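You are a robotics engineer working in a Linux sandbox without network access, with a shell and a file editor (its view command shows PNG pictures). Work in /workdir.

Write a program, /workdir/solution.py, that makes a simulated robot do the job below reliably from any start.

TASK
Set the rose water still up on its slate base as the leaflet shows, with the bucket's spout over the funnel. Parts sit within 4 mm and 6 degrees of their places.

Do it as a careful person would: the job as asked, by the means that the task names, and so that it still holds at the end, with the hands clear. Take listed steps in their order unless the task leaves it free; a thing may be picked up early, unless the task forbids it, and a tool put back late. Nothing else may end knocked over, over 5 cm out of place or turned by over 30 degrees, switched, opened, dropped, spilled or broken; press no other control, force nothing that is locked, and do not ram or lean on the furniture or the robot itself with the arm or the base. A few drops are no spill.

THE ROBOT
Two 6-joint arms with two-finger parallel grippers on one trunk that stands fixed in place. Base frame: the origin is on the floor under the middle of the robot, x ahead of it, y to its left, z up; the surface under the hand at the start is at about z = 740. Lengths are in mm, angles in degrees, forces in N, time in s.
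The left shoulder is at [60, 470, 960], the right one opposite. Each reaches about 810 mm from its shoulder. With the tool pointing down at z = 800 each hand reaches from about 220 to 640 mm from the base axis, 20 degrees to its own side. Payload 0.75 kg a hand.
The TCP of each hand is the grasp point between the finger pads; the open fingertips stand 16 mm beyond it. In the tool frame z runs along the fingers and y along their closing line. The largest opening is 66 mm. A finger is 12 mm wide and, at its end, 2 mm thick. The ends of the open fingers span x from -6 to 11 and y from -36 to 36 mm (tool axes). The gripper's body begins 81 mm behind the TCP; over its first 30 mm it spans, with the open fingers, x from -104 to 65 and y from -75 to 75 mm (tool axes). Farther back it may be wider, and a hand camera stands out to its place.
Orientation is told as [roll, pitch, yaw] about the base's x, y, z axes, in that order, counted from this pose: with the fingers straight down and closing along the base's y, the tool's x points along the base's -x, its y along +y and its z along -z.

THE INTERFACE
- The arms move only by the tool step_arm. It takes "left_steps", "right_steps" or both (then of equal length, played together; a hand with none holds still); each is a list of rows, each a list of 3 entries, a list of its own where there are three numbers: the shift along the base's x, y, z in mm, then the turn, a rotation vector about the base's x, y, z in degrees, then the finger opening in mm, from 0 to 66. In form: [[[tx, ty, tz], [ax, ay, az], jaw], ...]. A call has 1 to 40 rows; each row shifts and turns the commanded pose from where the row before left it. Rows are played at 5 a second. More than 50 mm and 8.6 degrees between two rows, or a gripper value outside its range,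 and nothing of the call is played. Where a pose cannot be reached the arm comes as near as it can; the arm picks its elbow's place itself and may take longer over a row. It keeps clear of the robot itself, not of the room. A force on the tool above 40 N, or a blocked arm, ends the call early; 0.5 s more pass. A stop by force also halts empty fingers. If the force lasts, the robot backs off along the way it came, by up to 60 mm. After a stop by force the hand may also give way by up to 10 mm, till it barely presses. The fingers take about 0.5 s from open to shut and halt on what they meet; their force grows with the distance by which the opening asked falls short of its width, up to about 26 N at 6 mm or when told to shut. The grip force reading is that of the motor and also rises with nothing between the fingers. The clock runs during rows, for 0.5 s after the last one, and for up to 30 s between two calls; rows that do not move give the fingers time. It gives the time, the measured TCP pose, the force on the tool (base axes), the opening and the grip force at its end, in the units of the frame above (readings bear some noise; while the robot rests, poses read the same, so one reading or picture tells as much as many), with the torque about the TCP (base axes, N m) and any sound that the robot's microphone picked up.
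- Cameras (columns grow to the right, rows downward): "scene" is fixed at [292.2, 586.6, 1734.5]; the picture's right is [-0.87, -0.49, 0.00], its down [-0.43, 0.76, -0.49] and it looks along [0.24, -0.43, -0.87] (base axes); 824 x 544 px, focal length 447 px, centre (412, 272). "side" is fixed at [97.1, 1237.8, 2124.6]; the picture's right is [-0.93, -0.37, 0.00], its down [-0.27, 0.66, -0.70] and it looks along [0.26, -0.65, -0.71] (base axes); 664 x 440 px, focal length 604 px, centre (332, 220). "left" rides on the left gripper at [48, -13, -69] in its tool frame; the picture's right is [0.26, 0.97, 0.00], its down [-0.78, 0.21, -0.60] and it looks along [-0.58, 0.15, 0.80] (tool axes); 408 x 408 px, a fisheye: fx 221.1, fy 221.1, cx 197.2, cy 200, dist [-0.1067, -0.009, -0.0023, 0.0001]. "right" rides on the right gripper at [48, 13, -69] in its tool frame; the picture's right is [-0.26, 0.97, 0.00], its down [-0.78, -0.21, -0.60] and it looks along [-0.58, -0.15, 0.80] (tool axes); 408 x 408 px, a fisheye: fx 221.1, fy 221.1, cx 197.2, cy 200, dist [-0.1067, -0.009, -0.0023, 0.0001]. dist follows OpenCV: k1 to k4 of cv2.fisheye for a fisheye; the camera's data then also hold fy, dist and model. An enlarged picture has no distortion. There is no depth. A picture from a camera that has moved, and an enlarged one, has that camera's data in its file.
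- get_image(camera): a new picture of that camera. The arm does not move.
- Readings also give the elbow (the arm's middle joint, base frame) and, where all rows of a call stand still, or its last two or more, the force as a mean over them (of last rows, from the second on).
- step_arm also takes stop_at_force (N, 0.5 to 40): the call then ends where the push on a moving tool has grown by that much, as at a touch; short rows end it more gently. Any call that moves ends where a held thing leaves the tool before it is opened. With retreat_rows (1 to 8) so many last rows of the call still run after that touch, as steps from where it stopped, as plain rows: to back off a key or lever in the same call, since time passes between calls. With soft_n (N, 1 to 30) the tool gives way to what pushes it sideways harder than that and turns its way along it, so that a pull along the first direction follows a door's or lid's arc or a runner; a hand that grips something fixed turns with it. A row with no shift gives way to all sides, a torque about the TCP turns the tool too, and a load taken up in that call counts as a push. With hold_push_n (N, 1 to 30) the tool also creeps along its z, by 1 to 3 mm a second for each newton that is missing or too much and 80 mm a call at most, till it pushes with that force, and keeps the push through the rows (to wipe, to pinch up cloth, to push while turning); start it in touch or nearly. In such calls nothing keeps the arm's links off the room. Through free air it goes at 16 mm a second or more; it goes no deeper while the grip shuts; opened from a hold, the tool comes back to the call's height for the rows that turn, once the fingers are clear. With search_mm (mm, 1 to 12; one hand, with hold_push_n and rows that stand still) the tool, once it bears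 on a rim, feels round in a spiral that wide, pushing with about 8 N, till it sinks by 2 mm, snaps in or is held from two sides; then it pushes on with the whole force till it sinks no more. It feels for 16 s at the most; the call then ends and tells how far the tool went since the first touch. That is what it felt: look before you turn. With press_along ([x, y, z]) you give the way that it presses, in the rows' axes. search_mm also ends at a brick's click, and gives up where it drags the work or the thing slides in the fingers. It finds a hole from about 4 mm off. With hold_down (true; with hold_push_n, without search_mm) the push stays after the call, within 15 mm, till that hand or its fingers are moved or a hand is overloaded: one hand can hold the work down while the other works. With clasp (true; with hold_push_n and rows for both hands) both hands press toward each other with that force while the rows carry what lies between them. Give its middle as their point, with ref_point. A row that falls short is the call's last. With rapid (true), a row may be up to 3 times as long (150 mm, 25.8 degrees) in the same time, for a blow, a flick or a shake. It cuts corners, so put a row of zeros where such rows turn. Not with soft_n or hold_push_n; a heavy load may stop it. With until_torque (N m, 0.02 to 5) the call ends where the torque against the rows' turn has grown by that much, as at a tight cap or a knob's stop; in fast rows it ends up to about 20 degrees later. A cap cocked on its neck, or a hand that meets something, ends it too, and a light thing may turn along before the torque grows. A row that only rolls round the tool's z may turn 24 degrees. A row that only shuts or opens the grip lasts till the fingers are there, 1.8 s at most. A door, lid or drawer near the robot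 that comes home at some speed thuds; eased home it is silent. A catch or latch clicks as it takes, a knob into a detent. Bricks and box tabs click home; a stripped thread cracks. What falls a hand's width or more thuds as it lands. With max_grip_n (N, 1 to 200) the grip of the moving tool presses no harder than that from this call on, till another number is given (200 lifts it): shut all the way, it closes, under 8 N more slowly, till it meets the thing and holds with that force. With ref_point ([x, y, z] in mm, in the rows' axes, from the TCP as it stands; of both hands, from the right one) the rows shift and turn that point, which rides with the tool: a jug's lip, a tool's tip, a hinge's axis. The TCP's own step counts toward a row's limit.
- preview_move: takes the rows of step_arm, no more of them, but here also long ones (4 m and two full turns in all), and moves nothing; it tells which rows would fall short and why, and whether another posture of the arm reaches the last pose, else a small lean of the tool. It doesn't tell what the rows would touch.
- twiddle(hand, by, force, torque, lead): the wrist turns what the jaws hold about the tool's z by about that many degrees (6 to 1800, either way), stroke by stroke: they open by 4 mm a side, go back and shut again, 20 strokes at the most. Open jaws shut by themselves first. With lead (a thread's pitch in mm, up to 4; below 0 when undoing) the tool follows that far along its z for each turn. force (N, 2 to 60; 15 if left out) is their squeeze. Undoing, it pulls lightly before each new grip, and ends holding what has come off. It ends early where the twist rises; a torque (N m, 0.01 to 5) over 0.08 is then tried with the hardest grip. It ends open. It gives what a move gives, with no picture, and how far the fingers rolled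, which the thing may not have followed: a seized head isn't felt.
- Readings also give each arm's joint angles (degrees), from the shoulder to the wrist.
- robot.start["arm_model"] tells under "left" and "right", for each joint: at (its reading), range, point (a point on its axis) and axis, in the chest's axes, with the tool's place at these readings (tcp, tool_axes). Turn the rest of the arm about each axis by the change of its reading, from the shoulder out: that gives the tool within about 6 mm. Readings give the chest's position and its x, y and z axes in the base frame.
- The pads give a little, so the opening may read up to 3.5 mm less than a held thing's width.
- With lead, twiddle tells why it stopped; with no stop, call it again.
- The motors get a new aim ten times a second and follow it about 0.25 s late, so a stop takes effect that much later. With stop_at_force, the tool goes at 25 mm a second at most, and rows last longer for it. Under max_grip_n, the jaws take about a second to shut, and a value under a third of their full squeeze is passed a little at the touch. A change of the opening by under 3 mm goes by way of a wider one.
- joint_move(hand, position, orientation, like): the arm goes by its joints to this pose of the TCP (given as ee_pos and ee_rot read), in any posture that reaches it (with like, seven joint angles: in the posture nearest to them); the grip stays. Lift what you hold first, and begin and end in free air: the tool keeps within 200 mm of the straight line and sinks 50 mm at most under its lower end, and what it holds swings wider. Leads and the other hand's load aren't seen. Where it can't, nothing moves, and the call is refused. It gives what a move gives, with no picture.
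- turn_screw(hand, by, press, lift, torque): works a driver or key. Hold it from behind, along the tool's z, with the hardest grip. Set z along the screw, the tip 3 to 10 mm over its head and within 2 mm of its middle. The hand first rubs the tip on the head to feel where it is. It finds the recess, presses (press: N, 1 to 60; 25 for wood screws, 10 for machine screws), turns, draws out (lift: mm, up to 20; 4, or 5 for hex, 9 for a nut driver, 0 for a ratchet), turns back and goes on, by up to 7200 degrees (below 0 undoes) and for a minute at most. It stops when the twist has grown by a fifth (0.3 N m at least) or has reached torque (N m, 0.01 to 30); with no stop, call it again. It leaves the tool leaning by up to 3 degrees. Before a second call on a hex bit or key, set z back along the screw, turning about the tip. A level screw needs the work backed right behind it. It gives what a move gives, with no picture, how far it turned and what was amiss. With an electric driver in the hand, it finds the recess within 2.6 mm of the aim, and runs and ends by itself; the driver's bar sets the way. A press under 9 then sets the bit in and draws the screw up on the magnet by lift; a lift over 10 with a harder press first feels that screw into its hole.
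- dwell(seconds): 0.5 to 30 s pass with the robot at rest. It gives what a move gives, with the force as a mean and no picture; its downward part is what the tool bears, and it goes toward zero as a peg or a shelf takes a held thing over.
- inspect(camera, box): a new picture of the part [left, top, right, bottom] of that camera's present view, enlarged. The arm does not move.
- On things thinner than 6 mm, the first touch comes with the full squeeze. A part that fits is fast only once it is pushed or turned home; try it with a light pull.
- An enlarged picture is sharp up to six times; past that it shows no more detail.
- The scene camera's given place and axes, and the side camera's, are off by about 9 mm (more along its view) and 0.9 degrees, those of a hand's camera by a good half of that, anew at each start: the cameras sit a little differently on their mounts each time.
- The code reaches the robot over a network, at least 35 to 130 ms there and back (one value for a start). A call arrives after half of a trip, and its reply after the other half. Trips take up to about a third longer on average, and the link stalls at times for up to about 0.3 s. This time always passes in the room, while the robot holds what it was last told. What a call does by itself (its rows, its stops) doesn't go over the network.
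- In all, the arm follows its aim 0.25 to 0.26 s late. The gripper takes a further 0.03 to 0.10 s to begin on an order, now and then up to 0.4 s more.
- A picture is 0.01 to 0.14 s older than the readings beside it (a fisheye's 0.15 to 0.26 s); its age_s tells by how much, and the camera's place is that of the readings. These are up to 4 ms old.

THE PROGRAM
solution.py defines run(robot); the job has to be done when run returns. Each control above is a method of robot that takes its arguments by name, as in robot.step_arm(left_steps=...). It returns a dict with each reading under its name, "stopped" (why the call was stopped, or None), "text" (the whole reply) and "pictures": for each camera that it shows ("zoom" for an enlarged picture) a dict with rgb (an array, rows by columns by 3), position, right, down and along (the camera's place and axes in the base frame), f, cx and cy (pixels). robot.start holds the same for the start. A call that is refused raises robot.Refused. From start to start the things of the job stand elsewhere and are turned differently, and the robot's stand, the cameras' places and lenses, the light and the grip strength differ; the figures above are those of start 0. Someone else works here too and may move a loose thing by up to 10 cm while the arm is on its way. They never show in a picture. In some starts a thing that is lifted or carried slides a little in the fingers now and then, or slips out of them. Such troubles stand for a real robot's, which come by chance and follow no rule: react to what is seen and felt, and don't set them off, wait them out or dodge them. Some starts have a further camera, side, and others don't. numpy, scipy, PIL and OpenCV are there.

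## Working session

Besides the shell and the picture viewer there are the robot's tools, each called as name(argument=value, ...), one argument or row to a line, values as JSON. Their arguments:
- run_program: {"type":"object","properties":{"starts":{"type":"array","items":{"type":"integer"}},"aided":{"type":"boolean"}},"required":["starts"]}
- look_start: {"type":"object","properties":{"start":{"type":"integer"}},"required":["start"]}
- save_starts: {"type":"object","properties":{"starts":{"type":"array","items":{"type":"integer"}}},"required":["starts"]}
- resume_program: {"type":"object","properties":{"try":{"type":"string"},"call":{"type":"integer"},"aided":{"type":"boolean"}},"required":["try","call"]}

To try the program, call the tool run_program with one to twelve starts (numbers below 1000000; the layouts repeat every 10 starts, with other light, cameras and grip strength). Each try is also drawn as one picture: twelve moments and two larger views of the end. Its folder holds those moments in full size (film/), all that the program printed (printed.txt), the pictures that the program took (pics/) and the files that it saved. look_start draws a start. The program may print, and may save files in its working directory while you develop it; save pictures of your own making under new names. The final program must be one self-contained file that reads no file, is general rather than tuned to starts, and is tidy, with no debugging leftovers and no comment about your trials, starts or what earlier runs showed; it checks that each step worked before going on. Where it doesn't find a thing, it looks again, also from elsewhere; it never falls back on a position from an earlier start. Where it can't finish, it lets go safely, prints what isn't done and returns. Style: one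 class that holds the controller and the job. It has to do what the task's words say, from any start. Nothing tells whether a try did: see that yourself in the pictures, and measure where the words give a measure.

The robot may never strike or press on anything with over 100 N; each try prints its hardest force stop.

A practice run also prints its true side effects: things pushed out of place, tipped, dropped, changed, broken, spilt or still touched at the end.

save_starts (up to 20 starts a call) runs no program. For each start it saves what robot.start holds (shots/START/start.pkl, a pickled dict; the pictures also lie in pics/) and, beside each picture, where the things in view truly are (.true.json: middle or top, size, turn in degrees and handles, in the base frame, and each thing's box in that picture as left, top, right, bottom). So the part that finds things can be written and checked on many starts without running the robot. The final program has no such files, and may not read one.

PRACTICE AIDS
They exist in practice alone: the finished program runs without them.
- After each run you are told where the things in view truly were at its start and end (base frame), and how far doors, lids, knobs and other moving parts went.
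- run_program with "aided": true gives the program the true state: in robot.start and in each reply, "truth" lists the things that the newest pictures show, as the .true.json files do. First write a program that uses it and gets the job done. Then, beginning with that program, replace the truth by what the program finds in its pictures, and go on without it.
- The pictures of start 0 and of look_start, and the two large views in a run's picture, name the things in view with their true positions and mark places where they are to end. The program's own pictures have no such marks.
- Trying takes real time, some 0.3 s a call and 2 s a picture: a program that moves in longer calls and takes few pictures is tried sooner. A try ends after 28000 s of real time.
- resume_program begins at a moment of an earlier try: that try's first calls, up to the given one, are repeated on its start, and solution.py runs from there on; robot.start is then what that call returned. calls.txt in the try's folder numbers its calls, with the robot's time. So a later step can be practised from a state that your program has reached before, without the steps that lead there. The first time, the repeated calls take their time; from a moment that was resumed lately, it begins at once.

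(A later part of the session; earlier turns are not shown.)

```bash
cd /workdir; cat src/g_job.py
```

```text
# ------------------------------------------------------------------------- job

class Trouble(Exception):
    """A step did not work."""


class StillBuilder:
    """Holds the robot's controls and builds the still with them."""

    def __init__(self, robot):
        self.robot, self.scene = robot, Scene(robot.start)
        self.planner = Planner(self.scene)
        self.rests = {arm: self.planner.rest_postures(arm)[0] for arm in self.scene.arms}
        self.places = grid_of(range(300, 780, 40), range(-640, 641, 40), TABLE + 25)
        self.unseen = np.ones(len(self.places))

    # -- moving

    def take_readings(self, reply):
        for arm in self.scene.arms:
            arm.read(reply)

    def anchor(self, arm):
        """Gives the motors a known aim, where the arm now is."""
        aim = arm.joints + arm.sag(arm.joints)
        pose, s = arm.shoulder @ links(aim[None])[2][0], arm.side
        try:
            self.take_readings(self.robot.joint_move(
                hand=arm.name, position=pose[:3, 3].tolist(),
                orientation=Rotation.from_matrix(pose[:3, :3] @ DOWN).as_euler("xyz", degrees=True).tolist(),
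                like=np.insert(aim / DEG * [-s, 1, 1, -s, 1, -s], 2, 0).tolist()))
            arm.aim, arm.adrift = aim, False
        except self.robot.Refused:
            pass

    def play(self, arm, aims, jaws):
        """Sends the motors through the aims, one to a row."""
        poses, rows = links(np.vstack([arm.aim, aims]))[2], []
        for a, b, jaw in zip(poses, poses[1:], jaws):
            twist = twist_between(a, b, a[:3, 3])
            parts = int(max(norm(twist[:3]) / 48, norm(twist[3:]) / (8.4 * DEG))) + 1
            rows += [[(twist[:3] / parts).tolist(), (twist[3:] / parts / DEG).tolist(), float(jaw)]] * parts
        arm.aim, arm.jaw = aims[-1], jaws[-1]
        for first in range(0, len(rows), 40):
            reply = self.robot.step_arm(**{arm.name + "_steps": rows[first:first + 40]})
            self.take_readings(reply)
            if reply["stopped"]:
                arm.aim, arm.adrift = arm.joints + arm.sag(arm.joints), True
                raise Trouble(f"the {arm.name} arm was stopped: {reply['stopped']}")

    def follow(self, arm, legs, pace, free):
        """Moves along legs, each a run of postures, easing in and out; in `free` air it learns from the miss."""
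        aims = []
        for leg in legs:
            steps = np.diff(links(leg)[2][:, :3, 3], axis=0)
            rows = 1.57 * len(steps) * max(norm(steps).max() / pace, norm(np.diff(leg, axis=0)).max() / (9 * DEG))
            play = PLAY * np.clip((leg[-1] - leg[0]) / (.15 * DEG), -1, 1)
            for place in (1 - np.cos(np.linspace(0, np.pi, int(rows) + 4)[1:])) / 2 * len(steps):
                joints = np.array([np.interp(place, range(len(leg)), angles) for angles in leg.T])
                aims.append(joints + arm.sag(joints) + play)
        self.play(arm, aims + aims[-1:] * 2, [arm.jaw] * (len(aims) + 2))
        sent, reached = links(np.array([legs[-1][-1], arm.joints]))[2]
        miss = twist_between(sent, reached, sent[:3, 3])
        if norm(miss[:3]) > 18 or norm(miss[3:]) > 4 * DEG:
            arm.adrift = True
        elif free:
            lesson = .35 * np.clip(legs[-1][-1] - arm.joints, -DEG, DEG)
            arm.sag_bias = np.clip(arm.sag_bias + lesson, -1.5 * DEG, 1.5 * DEG)

    def reach(self, arm, pose, pace=14, free=True):
        """Takes the hand straight to a pose near by."""
        start = arm.tool.pose
        twist = twist_between(start, pose, start[:3, 3])
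        leg = arm.solve(np.array([nudge(start, share * twist, start[:3, 3]) for share in np.linspace(0, 1, 7)]))
        if not in_range(leg[1:], -4 * DEG).all() or np.abs(np.diff(leg, axis=0)).max() > 25 * DEG:
            raise Trouble(f"a place is beyond the {arm.name} arm's reach")
        self.follow(arm, [leg], pace, free)

    def travel(self, arm, joints, opening=None):
        """Takes the arm to a posture by a way that is clear."""
        if arm.adrift:
            self.anchor(arm)
        arm.jaw = arm.jaw if opening is None else opening
        path = self.planner.route(arm, joints, round(arm.grip.width if arm.held else arm.jaw))
        if path is None:
            raise Trouble(f"no clear way was found for the {arm.name} arm")
        self.follow(arm, [np.linspace(a, b, 7) for a, b in zip(path, path[1:])], 32 if arm.held else 44, True)
        if arm.adrift:
            raise Trouble(f"the {arm.name} arm did not get where it was sent")

    def park(self, arm):
        if np.abs(self.rests[arm] - arm.joints).max() > 8 * DEG:
            self.travel(arm, self.rests[arm])

    def work_jaws(self, arm, openings):
        self.play(arm, [arm.aim] * len(openings), openings)

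    # -- looking

    def photograph(self, name, box, patch=None):
        return Picture(self.robot.inspect(camera=name, box=box)["pictures"]["zoom"], self.scene.cameras[name], patch)

    def look(self, name, things, points, slack=2.0):
        """Looks at the points with a camera, and there for each of the things; gives what `track` tells."""
        camera = self.scene.cameras[name]
        box = self.scene.window(name, points, 6 + 2 * slack + 2 * self.scene.doubt(things[0], camera, points.mean(0)))
        if box is None:
            return [None] * len(things)
        picture = self.photograph(name, box)
        return [self.scene.track(picture, thing, slack) for thing in things]

    def look_at(self, name, thing, others=(), slack=2.0):
        """Whether a camera sees the thing about where it is believed; it also takes in the others."""
        return self.look(name, [thing, *others], apply(thing.pose, thing.kind.skin), slack)[0]

    def look_at_seat(self, name, thing, slack=1.0):
        """Looks at a thing and at its sockets together; tells which of them were seen."""
        scene, things = self.scene, [thing] + self.scene.supports(thing)
        spots = [apply(one.pose, one.kind.skin) for one in things]
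        spots[1:] = [points[norm(points - socket) < 70] for points, socket in zip(spots[1:], scene.sockets(thing))]
        if name in scene.fixed and min(scene.sighted(name, *one) for one in zip(things, spots)) < .3:
            return [None] * len(things)
        return self.look(name, things, np.vstack(spots), slack)

    def calibrate_fingers(self, arm, opening):
        """Looks at the hand's own fingertips at an opening."""
        if abs(arm.opening - opening) > 3:
            self.work_jaws(arm, [opening] * 4)
        tips = finger_shape(round(arm.opening)).point
        box = self.scene.window(arm.name, apply(arm.tool.pose, tips[tips[:, 2] > -20]), 9)
        return self.scene.find_fingers(self.photograph(arm.name, box), arm)

    # -- finding

    def scout(self, name, patches, things, bar):
        """Searches patches of the table, each a middle and two half sizes, for things not yet known."""
        scene, pictures = self.scene, []
        for patch in patches:
            (x, y), (deep, wide) = patch
            marks = [grid_of(np.linspace(x - deep, x + deep, 7), np.linspace(y - wide, y + wide, 7), z)
                     for z in (TABLE, TABLE + 90)]
            box = scene.window(name, np.vstack(marks), 45)
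            pictures += [self.photograph(name, box, patch)] if box else []
        for picture in pictures:
            for thing in scene.known():
                if np.all(np.abs(thing.centre[:2] - picture.patch[0]) < np.add(picture.patch[1], thing.shape.radius)):
                    scene.track(picture, thing)
        for level in (0, 0, 1, 2)[:3 if bar >= GOOD_FIND else 4]:
            for thing in scene.discover(pictures, things, level, bar + .03 * level):
                thing.known = not thing.kind.on or self.confirm(name, thing, bar)
        for picture in pictures if any(thing.kind.on for thing in things) else ():
            places = apply(inverse(picture.camera.pose), self.places)
            within = np.all(np.abs(self.places[:, :2] - picture.patch[0]) <= picture.patch[1], 1)
            self.unseen[within & picture.shows(places) & ~scene.screen_of(picture, None)(places)] *= .3

    def confirm(self, name, thing, bar):
        """Whether a find holds up in an enlarged picture."""
        return bool(self.look_at(name, thing, slack=3)) and thing.quality > bar - .05

    def view(self, arm, points, distance, but=()):
        """Takes a hand to where its camera sees the points, if it can."""
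        self.park(self.scene.other(arm))
        joints = self.planner.viewpoint(arm, points, distance, but)
        if joints is not None:
            self.travel(arm, joints, OPEN)
        return joints is not None

    def scout_by_hand(self, things, rounds):
        """Looks with the hands' cameras where the things are likeliest to be, till all are found."""
        near = cdist(self.places, self.places) < 170
        for number in range(rounds):
            if all(thing.known for thing in things):
                return
            best = np.argmax(near @ self.unseen)
            points = self.places[near[best] & (self.unseen >= .4 * self.unseen[near[best]].max())]
            arm = self.scene.arms[int(points[:, 1].mean() < 0)]
            if self.view(arm, points, 380):
                bar = GOOD_FIND - .07 * (number >= rounds / 2)
                for group, half in (([thing for thing in things if not thing.kind.on], 330), (things, 180)):
                    if not all(thing.known for thing in group):
                        self.scout(arm.name, [(self.places[best, :2], (half, half))], group, bar)
            self.unseen[near[best]] *= .7

    def survey(self):
        """Finds the furniture and the parts, and learns how the cameras and the arms' readings err."""
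        scene = self.scene
        furniture, slate = [thing for thing in scene.things.values() if not thing.kind.on], scene.things["slate"]
        for arm in scene.arms:
            self.park(arm)
        for name in scene.fixed:
            self.scout(name, [((570, 0), (310, 620))], furniture, .45)
        tiles = [((x, y), (135, 220)) for x in (400, 660) for y in (-430, 0, 430)]
        for name in scene.fixed:
            if not all(thing.known for thing in scene.parts):
                self.scout(name, tiles, scene.parts, GOOD_FIND)
        self.scout_by_hand([slate], 8)
        if not slate.known:
            raise Trouble("the slate was not found")
        for arm in reversed(scene.arms):
            for opening, aside in ((OPEN, 300), (24, 0), (OPEN, 0)):
                middle = slate.centre + EY * aside * arm.side
                points = middle + grid_of((-120, 0, 120), (-120, 0, 120), 0)
                if self.view(arm, points, 330, [slate]):
                    self.calibrate_fingers(arm, opening)
                    self.scout(arm.name, [(middle[:2], (170, 170))], scene.parts, GOOD_FIND)
        self.scout_by_hand(list(scene.things.values()), 12)
        self.planner.floor = TABLE

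    def search(self, thing):
        """Finds a part again, first near where it was last believed."""
        scene, last = self.scene, thing.centre
        self.unseen = .03 + np.exp(-.5 * (norm((self.places - last)[:, :2]) / 110) ** 2)
        self.scout_by_hand([thing], 1)
        for name in scene.fixed:
            if not thing.known:
                for arm in scene.arms:
                    self.park(arm)
                self.scout(name, [(last[:2], (190, 190))], [thing], GOOD_FIND)
        self.scout_by_hand([thing], 12)
        if not thing.known:
            thing.refuted.clear()
            raise Trouble(f"the {thing.name} was not found")

    # -- handling

    def neighbours(self, thing):
        return [other for other in self.scene.known([thing])
                if other.shape.distance(apply(inverse(other.pose), thing.centre[None]))[0] < 90 and other.kind.rough < 1]

    def pick(self, thing, arm, grip, tool):
        """Looks at the thing on the way in, pinches it and lifts it."""
        scene, planner, own = self.scene, self.planner, inverse(thing.pose) @ tool
        self.park(scene.other(arm))
        starts = arm.solve(np.array([grip.backed(tool, back) for back in (95, 70, BACK)]))
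        usable = in_range(starts) & (planner.room(arm, starts, grip.opening) > 3) | [False, False, True]
        self.travel(arm, starts[np.argmax(usable)], grip.opening)
        for back in (32, 12):
            if not (self.look_at(arm.name, thing, self.neighbours(thing)) or self.look_at(arm.name, thing, slack=8)):
                thing.known = False
                raise Trouble(f"the {thing.name} is not where it was")
            scene.note_resting(thing)
            now = thing.pose @ own
            if norm(now[:3, 3] - tool[:3, 3]) > 25 or np.isinf(planner.rate(arm, now[None], grip, thing, LIFT, 1.5)):
                raise Trouble(f"the {thing.name} needs another grip")
            self.reach(arm, grip.backed(now, back))
        for back, limits in ((12, (2.5, 1.8, 5)), (0, (2.2, 4, 2.2))):
            for _ in range(4):
                goal = grip.backed(thing.pose @ own, back)
                if np.all(np.abs(apply(inverse(goal), arm.tool.pose[:3, 3])) < limits):
                    break
                self.reach(arm, goal, 8, back > 0)
        self.work_jaws(arm, list(np.linspace(grip.opening, max(grip.width - 8, 0), 6)[1:]) + [0] * 3)
        thing.failed.append(tool)
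        if not -5 < arm.opening - grip.width < 2.5:
            thing.loosen(spread(4, 6))
            raise Trouble(f"the fingers did not close squarely on the {thing.name}")
        arm.held, arm.grip, thing.seated = thing, grip, False
        in_socket = scene.offset(thing, scene.seat(thing))[0] < 15
        scene.note_pinched(thing, arm)
        self.reach(arm, shift(EZ * (thing.kind.depth + HOVER if in_socket else LIFT)) @ arm.tool.pose, 10)
        self.find_in_hand(arm)

    def find_in_hand(self, arm):
        """Sees how the thing lies in the fingers; it may have slid, or swung about their closing line."""
        thing = arm.held
        if arm.opening < arm.grip.width - 6:
            raise Trouble(f"the {thing.name} left the fingers")
        for slack in (1.5, 5):
            if self.look_at(arm.name, thing, slack=slack):
                return
        raise Trouble(f"the {thing.name} was not seen in the hand")

    def let_go(self, arm):
        """Opens the fingers gently and draws the hand back along them."""
        thing, opening = arm.held, arm.grip.opening
        self.work_jaws(arm, list(np.linspace(max(arm.opening - 3, 0), opening, 5)) + [opening])
        arm.held = None
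        thing.hand_to(None, spread(1.5, 2))
        self.reach(arm, arm.grip.backed(arm.tool.pose, BACK))

    def set_down(self, arm, pose):
        """Stands the held thing on a free spot."""
        thing, spin = arm.held, self.planner.choose_turn(arm, pose, HOVER)
        if spin is None:
            raise Trouble(f"the {thing.name} cannot be set down as it lies in the hand")
        self.travel(arm, arm.solve((shift(EZ * HOVER) @ pose @ spin @ inverse(thing.local))[None])[0])
        for height in (6, 0, -.5, -1.5):
            if height > -1:
                self.find_in_hand(arm)
            self.reach(arm, shift(EZ * height) @ pose @ spin @ inverse(thing.local), 8, height > 0)
            if self.scene.offset(thing, pose)[1] < .8:
                break
        self.let_go(arm)
        thing.failed.clear()
        if not self.look_at(arm.name, thing, slack=3):
            thing.known = False

    def insert(self, arm):
        """Lowers the held thing into its socket in small steps, each checked by eye."""
        scene, thing = self.scene, arm.held
        depth = thing.kind.depth
        spin = self.planner.choose_turn(arm, scene.seat(thing), depth + HOVER)
        if spin is None:
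            raise Trouble(f"the {thing.name} cannot be put in as it lies in the hand")

        def hand_at(height):
            return shift(EZ * height) @ scene.seat(thing) @ spin @ inverse(thing.local)

        self.travel(arm, arm.solve(hand_at(depth + HOVER)[None])[0])
        for support in scene.supports(thing):
            support.loosen(spread((.4, .4, .02), (.02, .02, .1)))
        wanted = depth + HOVER
        for _ in range(24):
            seen = self.look_at_seat(arm.name, thing)
            if not seen[0]:
                self.find_in_hand(arm)
            if wanted > depth and (wanted > depth + 10 or not all(seen)):
                for name in scene.fixed:
                    self.look_at_seat(name, thing)
            aside, height, lean = scene.offset(thing, scene.seat(thing))
            self.trace(f"wanted {wanted:.1f} aside {aside:.1f} height {height:.1f} lean {lean / DEG:.1f} seen {seen}")
            if height < 1.5 and aside < 3.5:
                return self.let_go(arm)
            if height < depth - 3.5 and aside < 3.5:
                wanted = max(height - 22, -1)
            elif wanted < depth or height > depth + 9 or aside > 1.7:
                wanted = depth + 5
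            else:
                wanted = max(depth - 6, -1)
            self.reach(arm, hand_at(wanted), 8, wanted > depth)
        raise Trouble(f"the {thing.name} does not go in")

    def check_seated(self, thing, arm):
        """Whether the thing is seen to stand in its place."""
        scene = self.scene
        seen = [self.look_at_seat(name, thing, 2.5)[0] for name in [arm.name] + scene.fixed]
        aside, height, lean = scene.offset(thing, scene.seat(thing))
        self.trace(f"check aside {aside:.1f} height {height:.1f} lean {lean / DEG:.1f} seen {seen}")
        if not any(seen):
            thing.known = False
        elif aside < 3 and abs(height) < 2.5 and lean < 4 * DEG:
            scene.note_seated(thing)
        return thing.seated

    def recover(self):
        """Leaves both hands empty and clear after a step has gone wrong."""
        for arm in self.scene.arms:
            if arm.held:
                self.let_go(arm)
            elif self.planner.room(arm, arm.joints[None], round(arm.opening))[0] < 3:
                self.work_jaws(arm, [min(OPEN, arm.opening + 16)] * 4)
                self.reach(arm, arm.tool.pose @ shift(-EZ * BACK))

    def install(self, thing):
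        """Brings one part to its place, and tries again where a step does not work."""
        for _ in range(5):
            try:
                if not thing.known:
                    self.search(thing)
                plan = self.planner.plan(thing)
                if plan is None:
                    raise Trouble(f"no grip was found for the {thing.name}")
                arm, grip, tool, stopover = plan
                self.pick(thing, arm, grip, tool)
                if stopover is not None:
                    self.set_down(arm, stopover)
                    continue
                self.insert(arm)
                if self.check_seated(thing, arm):
                    return
            except Trouble as trouble:
                print(trouble)
                self.recover()
        raise Trouble(f"the {thing.name} is not in its place")

    def run(self):
        """Finds everything, then puts the parts together in the leaflet's order."""
        try:
            self.survey()
            for thing in self.scene.parts:
                self.install(thing)
        except Trouble as trouble:
            print(trouble)
        for arm in self.scene.arms:
            self.park(arm)
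```

View /workdir/start0/pics/000_scene.png

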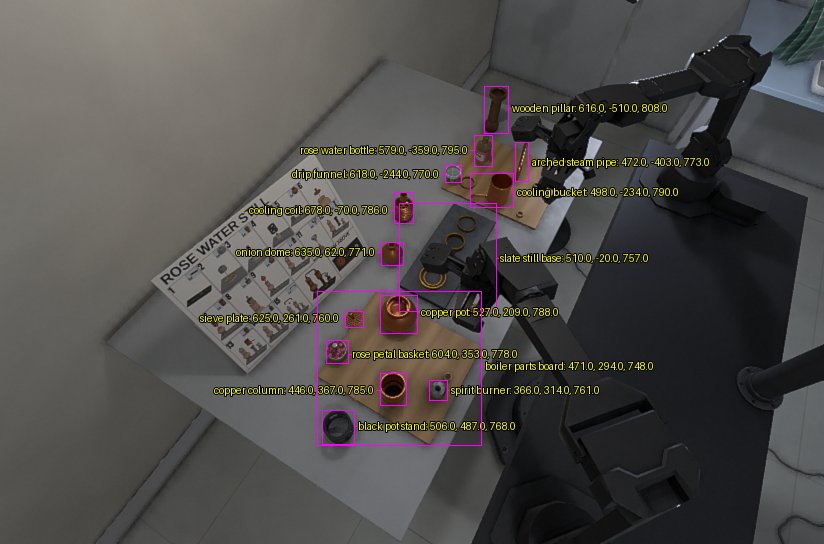

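```bash
cd /workdir; ls runs/010_start30 runs/010_start30/ov | head -60; cut -c1-330 runs/010_start30/log.txt | head -150
```

```text
runs/010_start30:
calls.txt
ck_burner.pkl
film
film.png
log.txt
ov
pics
printed.txt
solution.py

runs/010_start30/ov:
0006_side.jpg
0007_scene.jpg
0008_scene.jpg
0009_scene.jpg
0010_scene.jpg
0011_scene.jpg
0012_scene.jpg
0013_scene.jpg
0014_scene.jpg
0015_scene.jpg
0016_scene.jpg
0017_scene.jpg
0018_scene.jpg
0019_scene.jpg
0020_scene.jpg
0021_scene.jpg
0022_scene.jpg
0023_scene.jpg
0024_scene.jpg
0025_scene.jpg
0026_scene.jpg
0028_right.jpg
0029_right.jpg
0032_right.jpg
0033_right.jpg
0035_right.jpg
0036_right.jpg
0039_left.jpg
0040_left.jpg
0043_left.jpg
0044_left.jpg
0046_left.jpg
0047_left.jpg
   2/  1 #1 l rows 0 pos [ 307.4  175.4 1070.5] F [-1.3  0.7 -1.7] w 66.0  
   7/  1 #2 l rows 19 pos [ 114.6  217.2 1041.8] F [ 0.6 -3.   1. ] w 66.0  
   8/  1 #3 r rows 0 pos [ 272.   -98.5 1075.7] F [ 0.8  0.3 -0.1] w 65.9  
  12/  1 #4 r rows 21 pos [ 114.1 -215.9 1041.7] F [0.2 1.9 1.4] w 65.9  
  31/  6   0006_side  | slate + q0.63 s1.00 x2 d6.1 | boiler  + q0.62 s1.00 x2 d1.1 | cooler  + q0.58 s1.00 x0 d0.2 | leaflet + q0.52 s1.00 x2 d1.1
  31/  6   0007_scene  | cooler  + q0.56 s1.00 x1 d0.7
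  32/  6   0008_scene  | slate + q0.72 s1.00 x6 d1.9 | boiler  + q0.54 s0.56 x18 d1.7 | cooler  + q0.60 s0.88 x1 d0.4
  32/  7   0009_scene  | boiler  + q0.68 s1.00 x1 d0.2
  32/  7   0010_scene  | cooler  + q0.57 s0.94 x1 d0.1
  32/  7   0011_scene  | slate + q0.73 s1.00 x6 d0.7 | boiler  + q0.69 s0.34 x1 d0.0 | cooler  + q0.58 s0.86 x0 d0.1 | leaflet + q0.74 s0.59 x1 d0.1
  46/ 14   0012_scene  | boiler  + q0.62 s0.68 x1 d0.2 | leaflet + q0.63 s0.82 x3 d0.3
  46/ 14   0013_scene  | bucket + q0.64 s1.00 x1 d1.8
  46/ 14 >> found bucket [ 502.  -242.   791.1] tilt 0 q0.64 -> True 0.64
  48/ 14   0014_scene  | pillar + q0.73 s1.00 x0 d0.7
  48/ 14 >> found pillar [ 621.8 -515.9  810.6] tilt 0 q0.73 -> True 0.73
  50/ 15   0015_scene  | pot + q0.78 s1.00 x2 d2.1
  50/ 15 >> found pot [529.7 203.1 788.9] tilt 0 q0.74 -> True 0.78
  52/ 15   0016_scene  | dome + q0.76 s1.00 x2 d2.0
  52/ 15 >> found dome [638.   58.1 773.1] tilt 0 q0.76 -> True 0.76
  54/ 15   0017_scene  | coil + q0.51 s1.00 x14 d9.2
  54/ 15 >> found coil [672.3 -73.3 790.9] tilt 1 q0.65 -> True 0.51
  56/ 16   0018_scene  | funnel + q0.80 s1.00 x2 d4.9
  56/ 16 >> found funnel [ 614.8 -253.4  771.9] tilt 0 q0.79 -> True 0.80
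  58/ 16   0019_scene  | stand + q0.61 s1.00 x9 d1.2
  58/ 16 >> found stand [501.6 481.3 771.3] tilt 1 q0.70 -> True 0.61
  60/ 16   0020_scene  | bottle + q0.70 s1.00 x27 d4.1
  60/ 16 >> found bottle [ 571.8 -366.6  798.8] tilt 0 q0.61 -> True 0.70
  62/ 17   0021_scene  | column + q0.57 s1.00 x0 d0.9
  62/ 17 >> found column [440.2 359.3 787.9] tilt 0 q0.63 -> True 0.57
  64/ 17   0022_scene  | basket + q0.78 s1.00 x15 d1.3
  64/ 17 >> found basket [599.8 340.7 776.3] tilt 2 q0.69 -> True 0.78
  66/ 17   0023_scene  | burner + q0.71 s1.00 x11 d3.2
  66/ 17 >> found burner [360.2 301.1 759.8] tilt 1 q0.72 -> True 0.71
  68/ 17   0024_scene  | sieve + q0.70 s1.00 x2 d3.0
  68/ 17 >> found sieve [620.8 248.8 760.8] tilt 19 q0.63 -> True 0.70
  70/ 18   0025_scene  | pipe + q0.69 s0.87 x11 d18.9
  70/ 18 >> found pipe [ 464.1 -383.9  792.8] tilt 1 q0.66 -> True 0.69
  72/ 18   0026_scene  | wick ho + q0.66 s1.00 x1 d4.6
  72/ 18 >> found wick holder [386.9  71.9 750. ] tilt 2 q0.58 -> True 0.66
  78/ 18 #27 r rows 18 pos [ 408.3 -356.4  988.8] F [-3.3  0.  -1.4] w 65.9  
  81/ 19   0028_right  fingers q0.82 cam [ 48.3   6.3 -63.5]
  87/ 19 #30 r rows 23 pos [ 400.7 -121.2  994.6] F [-2.4 -2.2 -0.9] w 65.9  
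  90/ 19 #31 r rows 4 pos [ 400.3 -120.   994.6] F [-3.3 -2.7 -0.8] w 24.1  
  91/ 20   0029_right  | slate + q0.52 s0.19 x4 d3.0 | cooler  + q0.62 s0.90 x4 d2.3 | bottle + q0.42 s0.87 x35 d17.6 | funnel + q0.42 s0.98 x13 d0.5 | pillar + q0.68 s1.00 x14 d5.6 | bucket + q0.69 s0.77 x46 d12.1 | pipe + q0.61 s1.00 x61 d38.1
  93/ 20   0032_right  fingers q0.80 cam [ 48.    6.1 -63.1]
  97/ 21 #34 r rows 13 pos [ 319.4  -82.  1031.7] F [ 0.  -0.5 -2.7] w 66.0  
  99/ 21   0033_right  | slate + q0.60 s0.88 x11 d1.2 | boiler  + q0.79 s0.80 x2 d0.2 | cooler  + q0.63 s0.35 x7 d0.4 | leaflet + q0.42 s0.99 x4 d1.2 | wick ho + q0.47 s1.00 x2 d5.3 | dome + q0.55 s1.00 x21 d4.9 | bucket ? q0.00 s0.00 | coil ? q0.00 s0.00
 100/ 21   0035_right  fingers q0.82 cam [ 48.1   6.  -63.2]
 105/ 21 #37 r rows 22 pos [ 112.6 -217.4 1040.5] F [1.  2.5 1.1] w 66.0  
 109/ 21 #38 l rows 19 pos [430.7 296.  973. ] F [-3.1  0.7 -0.7] w 66.0  
 110/ 21   0036_right  | slate + q0.61 s0.99 x6 d0.3 | boiler  + q0.76 s0.76 x2 d0.1 | cooler  + q0.57 s0.57 x0 d0.2 | leaflet - q0.29 s0.64 | wick ho + q0.44 s1.00 x43 d2.8 | dome + q0.58 s1.00 x34 d7.2 | bucket ? q0.00 s0.00 | coil - q0.63 s1.00
 112/ 21   0039_left  fingers q0.72 cam [ 45.6 -19.4 -71.5]
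 116/ 22 #41 l rows 11 pos [392.8 122.5 953.4] F [0.8 0.5 2.1] w 66.0  
 118/ 22 #42 l rows 4 pos [391.9 122.5 951.9] F [-0.3  0.4  1.4] w 24.0  
 119/ 22   0040_left  | slate ? q0.72 s0.05 | boiler  + q0.76 s0.79 x3 d1.1 | leaflet + q0.43 s0.64 x4 d0.7 | burner + q0.59 s0.87 x29 d7.3 | pot + q0.54 s0.91 x17 d1.9 | sieve + q0.46 s1.00 x12 d2.5 | column + q0.64 s1.00 x2 d0.8 | basket + q0.47 s1.00 x6 d2.6
 121/ 23   0043_left  fingers q0.82 cam [ 45.3 -19.4 -70.9]
 126/ 23 #45 l rows 20 pos [ 451.1  158.2 1067.5] F [-3.7  2.4 -3.1] w 65.9  
 127/ 23   0044_left  | slate + q0.63 s0.84 x3 d0.6 | boiler  + q0.83 s0.30 x2 d0.1 | cooler  + q0.48 s0.55 x5 d0.2 | leaflet + q0.49 s0.43 x6 d0.7 | wick ho + q0.41 s1.00 x107 d7.6 | dome + q0.58 s0.82 x25 d7.1 | bucket ? q0.53 s0.14 | coil + q0.62 s0.90 x22 d3.4
 129/ 23   0046_left  fingers q0.90 cam [ 45.2 -19.7 -70.9]
 129/ 24 slate [ 3.  -4.2 -0.1] tilt 0/0
 129/ 24 boiler board [ 0.1 -3.5  0.5] tilt 0/0
 129/ 24 cooler board [ 493.5 -340.4  752.5]
 129/ 24 leaflet [816.3 266.  870.7]
 129/ 24 burner [-1.7 -5.2 -7.8] tilt 9/0
 129/ 24 wick holder [ 1.6 -4.8 -1.8] tilt 13/0
 129/ 24 stand [ 1.5 -1.7  1.4] tilt 1/0
 129/ 24 pot [ 3.8 -5.4 -1.8] tilt 0/0
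 129/ 24 sieve [ 0.3 -5.1 -5.1] tilt 19/19
 129/ 24 column [ 1.9 -2.8 -0.1] tilt 0/0
 129/ 24 basket [ 2.7 -3.6 -1.3] tilt 1/0
 129/ 24 dome [ 2.6 -3.4 -2.9] tilt 8/0
 129/ 24 bottle [ 12.   -4.7 -10. ] tilt 5/0
 129/ 24 funnel [ 4.1 -4.4  1.2] tilt 0/0
 129/ 24 pillar [ 5.9 -7.7  0.3] tilt 0/0
 129/ 24 bucket [  4.2 -11.1  -4.2] tilt 8/0
 129/ 24 coil [ 3.2 -3.   0.1] tilt 2/0
 129/ 24 pipe [ 1.9 -5.7  1. ] tilt 2/0
 129/ 24   0047_left  | slate + q0.65 s1.00 x11 d0.3 | boiler  + q0.72 s0.57 x37 d2.2 | cooler  + q0.52 s0.94 x3 d0.1 | leaflet + q0.51 s0.44 x1 d0.5 | wick ho + q0.35 s1.00 x40 d8.8 | dome + q0.58 s1.00 x18 d0.5 | bucket + q0.45 s1.00 x107 d13.2 | coil + q0.68 s1.00 x16 d0.7
```

```bash
cd /workdir; python -c "
import cv2,numpy as np
fs=['0029_right','0033_right','0040_left','0044_left']
ims=[cv2.imread(f'runs/010_start30/ov/{f}.jpg') for f in fs]
print([i.shape for i in ims])
ims=[cv2.resize(i,(800,800)) for i in ims]
cv2.imwrite('view/a.png',np.vstack([np.hstack(ims[:2]),np.hstack(ims[2:])]))
"; cat runs/010_start30/calls.txt | head -50; ls runs/010_start30/pics | head -100 | tail -30; cat runs/010_start30/pics/029*.json
```

```text
[(408, 408, 3), (408, 408, 3), (408, 408, 3), (408, 408, 3)]
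1 0.9 s joint_move
2 5.3 s step_arm
3 6.2 s joint_move
4 11.0 s step_arm
5 11.1 s inspect
6 14.4 s inspect
7 15.1 s inspect
8 15.2 s inspect
9 15.4 s inspect
10 15.6 s inspect
11 15.8 s inspect
12 15.9 s inspect
13 24.4 s inspect
14 24.7 s inspect
15 25.1 s inspect
16 25.5 s inspect
17 25.9 s inspect
18 26.3 s inspect
19 26.7 s inspect
20 27.1 s inspect
21 27.5 s inspect
22 27.9 s inspect
23 28.3 s inspect
24 28.7 s inspect
25 29.2 s inspect
26 29.6 s inspect
27 34.3 s step_arm
28 34.5 s inspect
29 34.7 s inspect
30 40.9 s step_arm
31 42.5 s step_arm
32 42.6 s inspect
33 42.8 s inspect
34 47.0 s step_arm
35 47.1 s inspect
36 47.3 s inspect
37 52.8 s step_arm
38 57.3 s step_arm
39 57.4 s inspect
40 57.7 s inspect
41 61.4 s step_arm
42 63.0 s step_arm
43 63.1 s inspect
44 63.4 s inspect
45 68.7 s step_arm
46 68.8 s inspect
47 68.9 s inspect
027_zoom.json
027_zoom.png
028_zoom.json
028_zoom.png
029_zoom.json
029_zoom.png
032_zoom.json
032_zoom.png
033_zoom.json
033_zoom.png
038_zoom.json
038_zoom.png
039_zoom.json
039_zoom.png
042_zoom.json
042_zoom.png
043_zoom.json
043_zoom.png
047_zoom.json
047_zoom.png
048_zoom.json
048_zoom.png
052_zoom.json
052_zoom.png
053_zoom.json
053_zoom.png
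056_zoom.json
056_zoom.png
057_zoom.json
057_zoom.png
{"position": [322.2, 822.8, 1496.1], "right": [-0.9585, -0.2853, 0.0], "down": [-0.1904, 0.6398, -0.7446], "along": [0.2124, -0.7137, -0.6675], "f": 3220.3, "cx": 6.0, "cy": 73.5, "age_s": 0.1}
```

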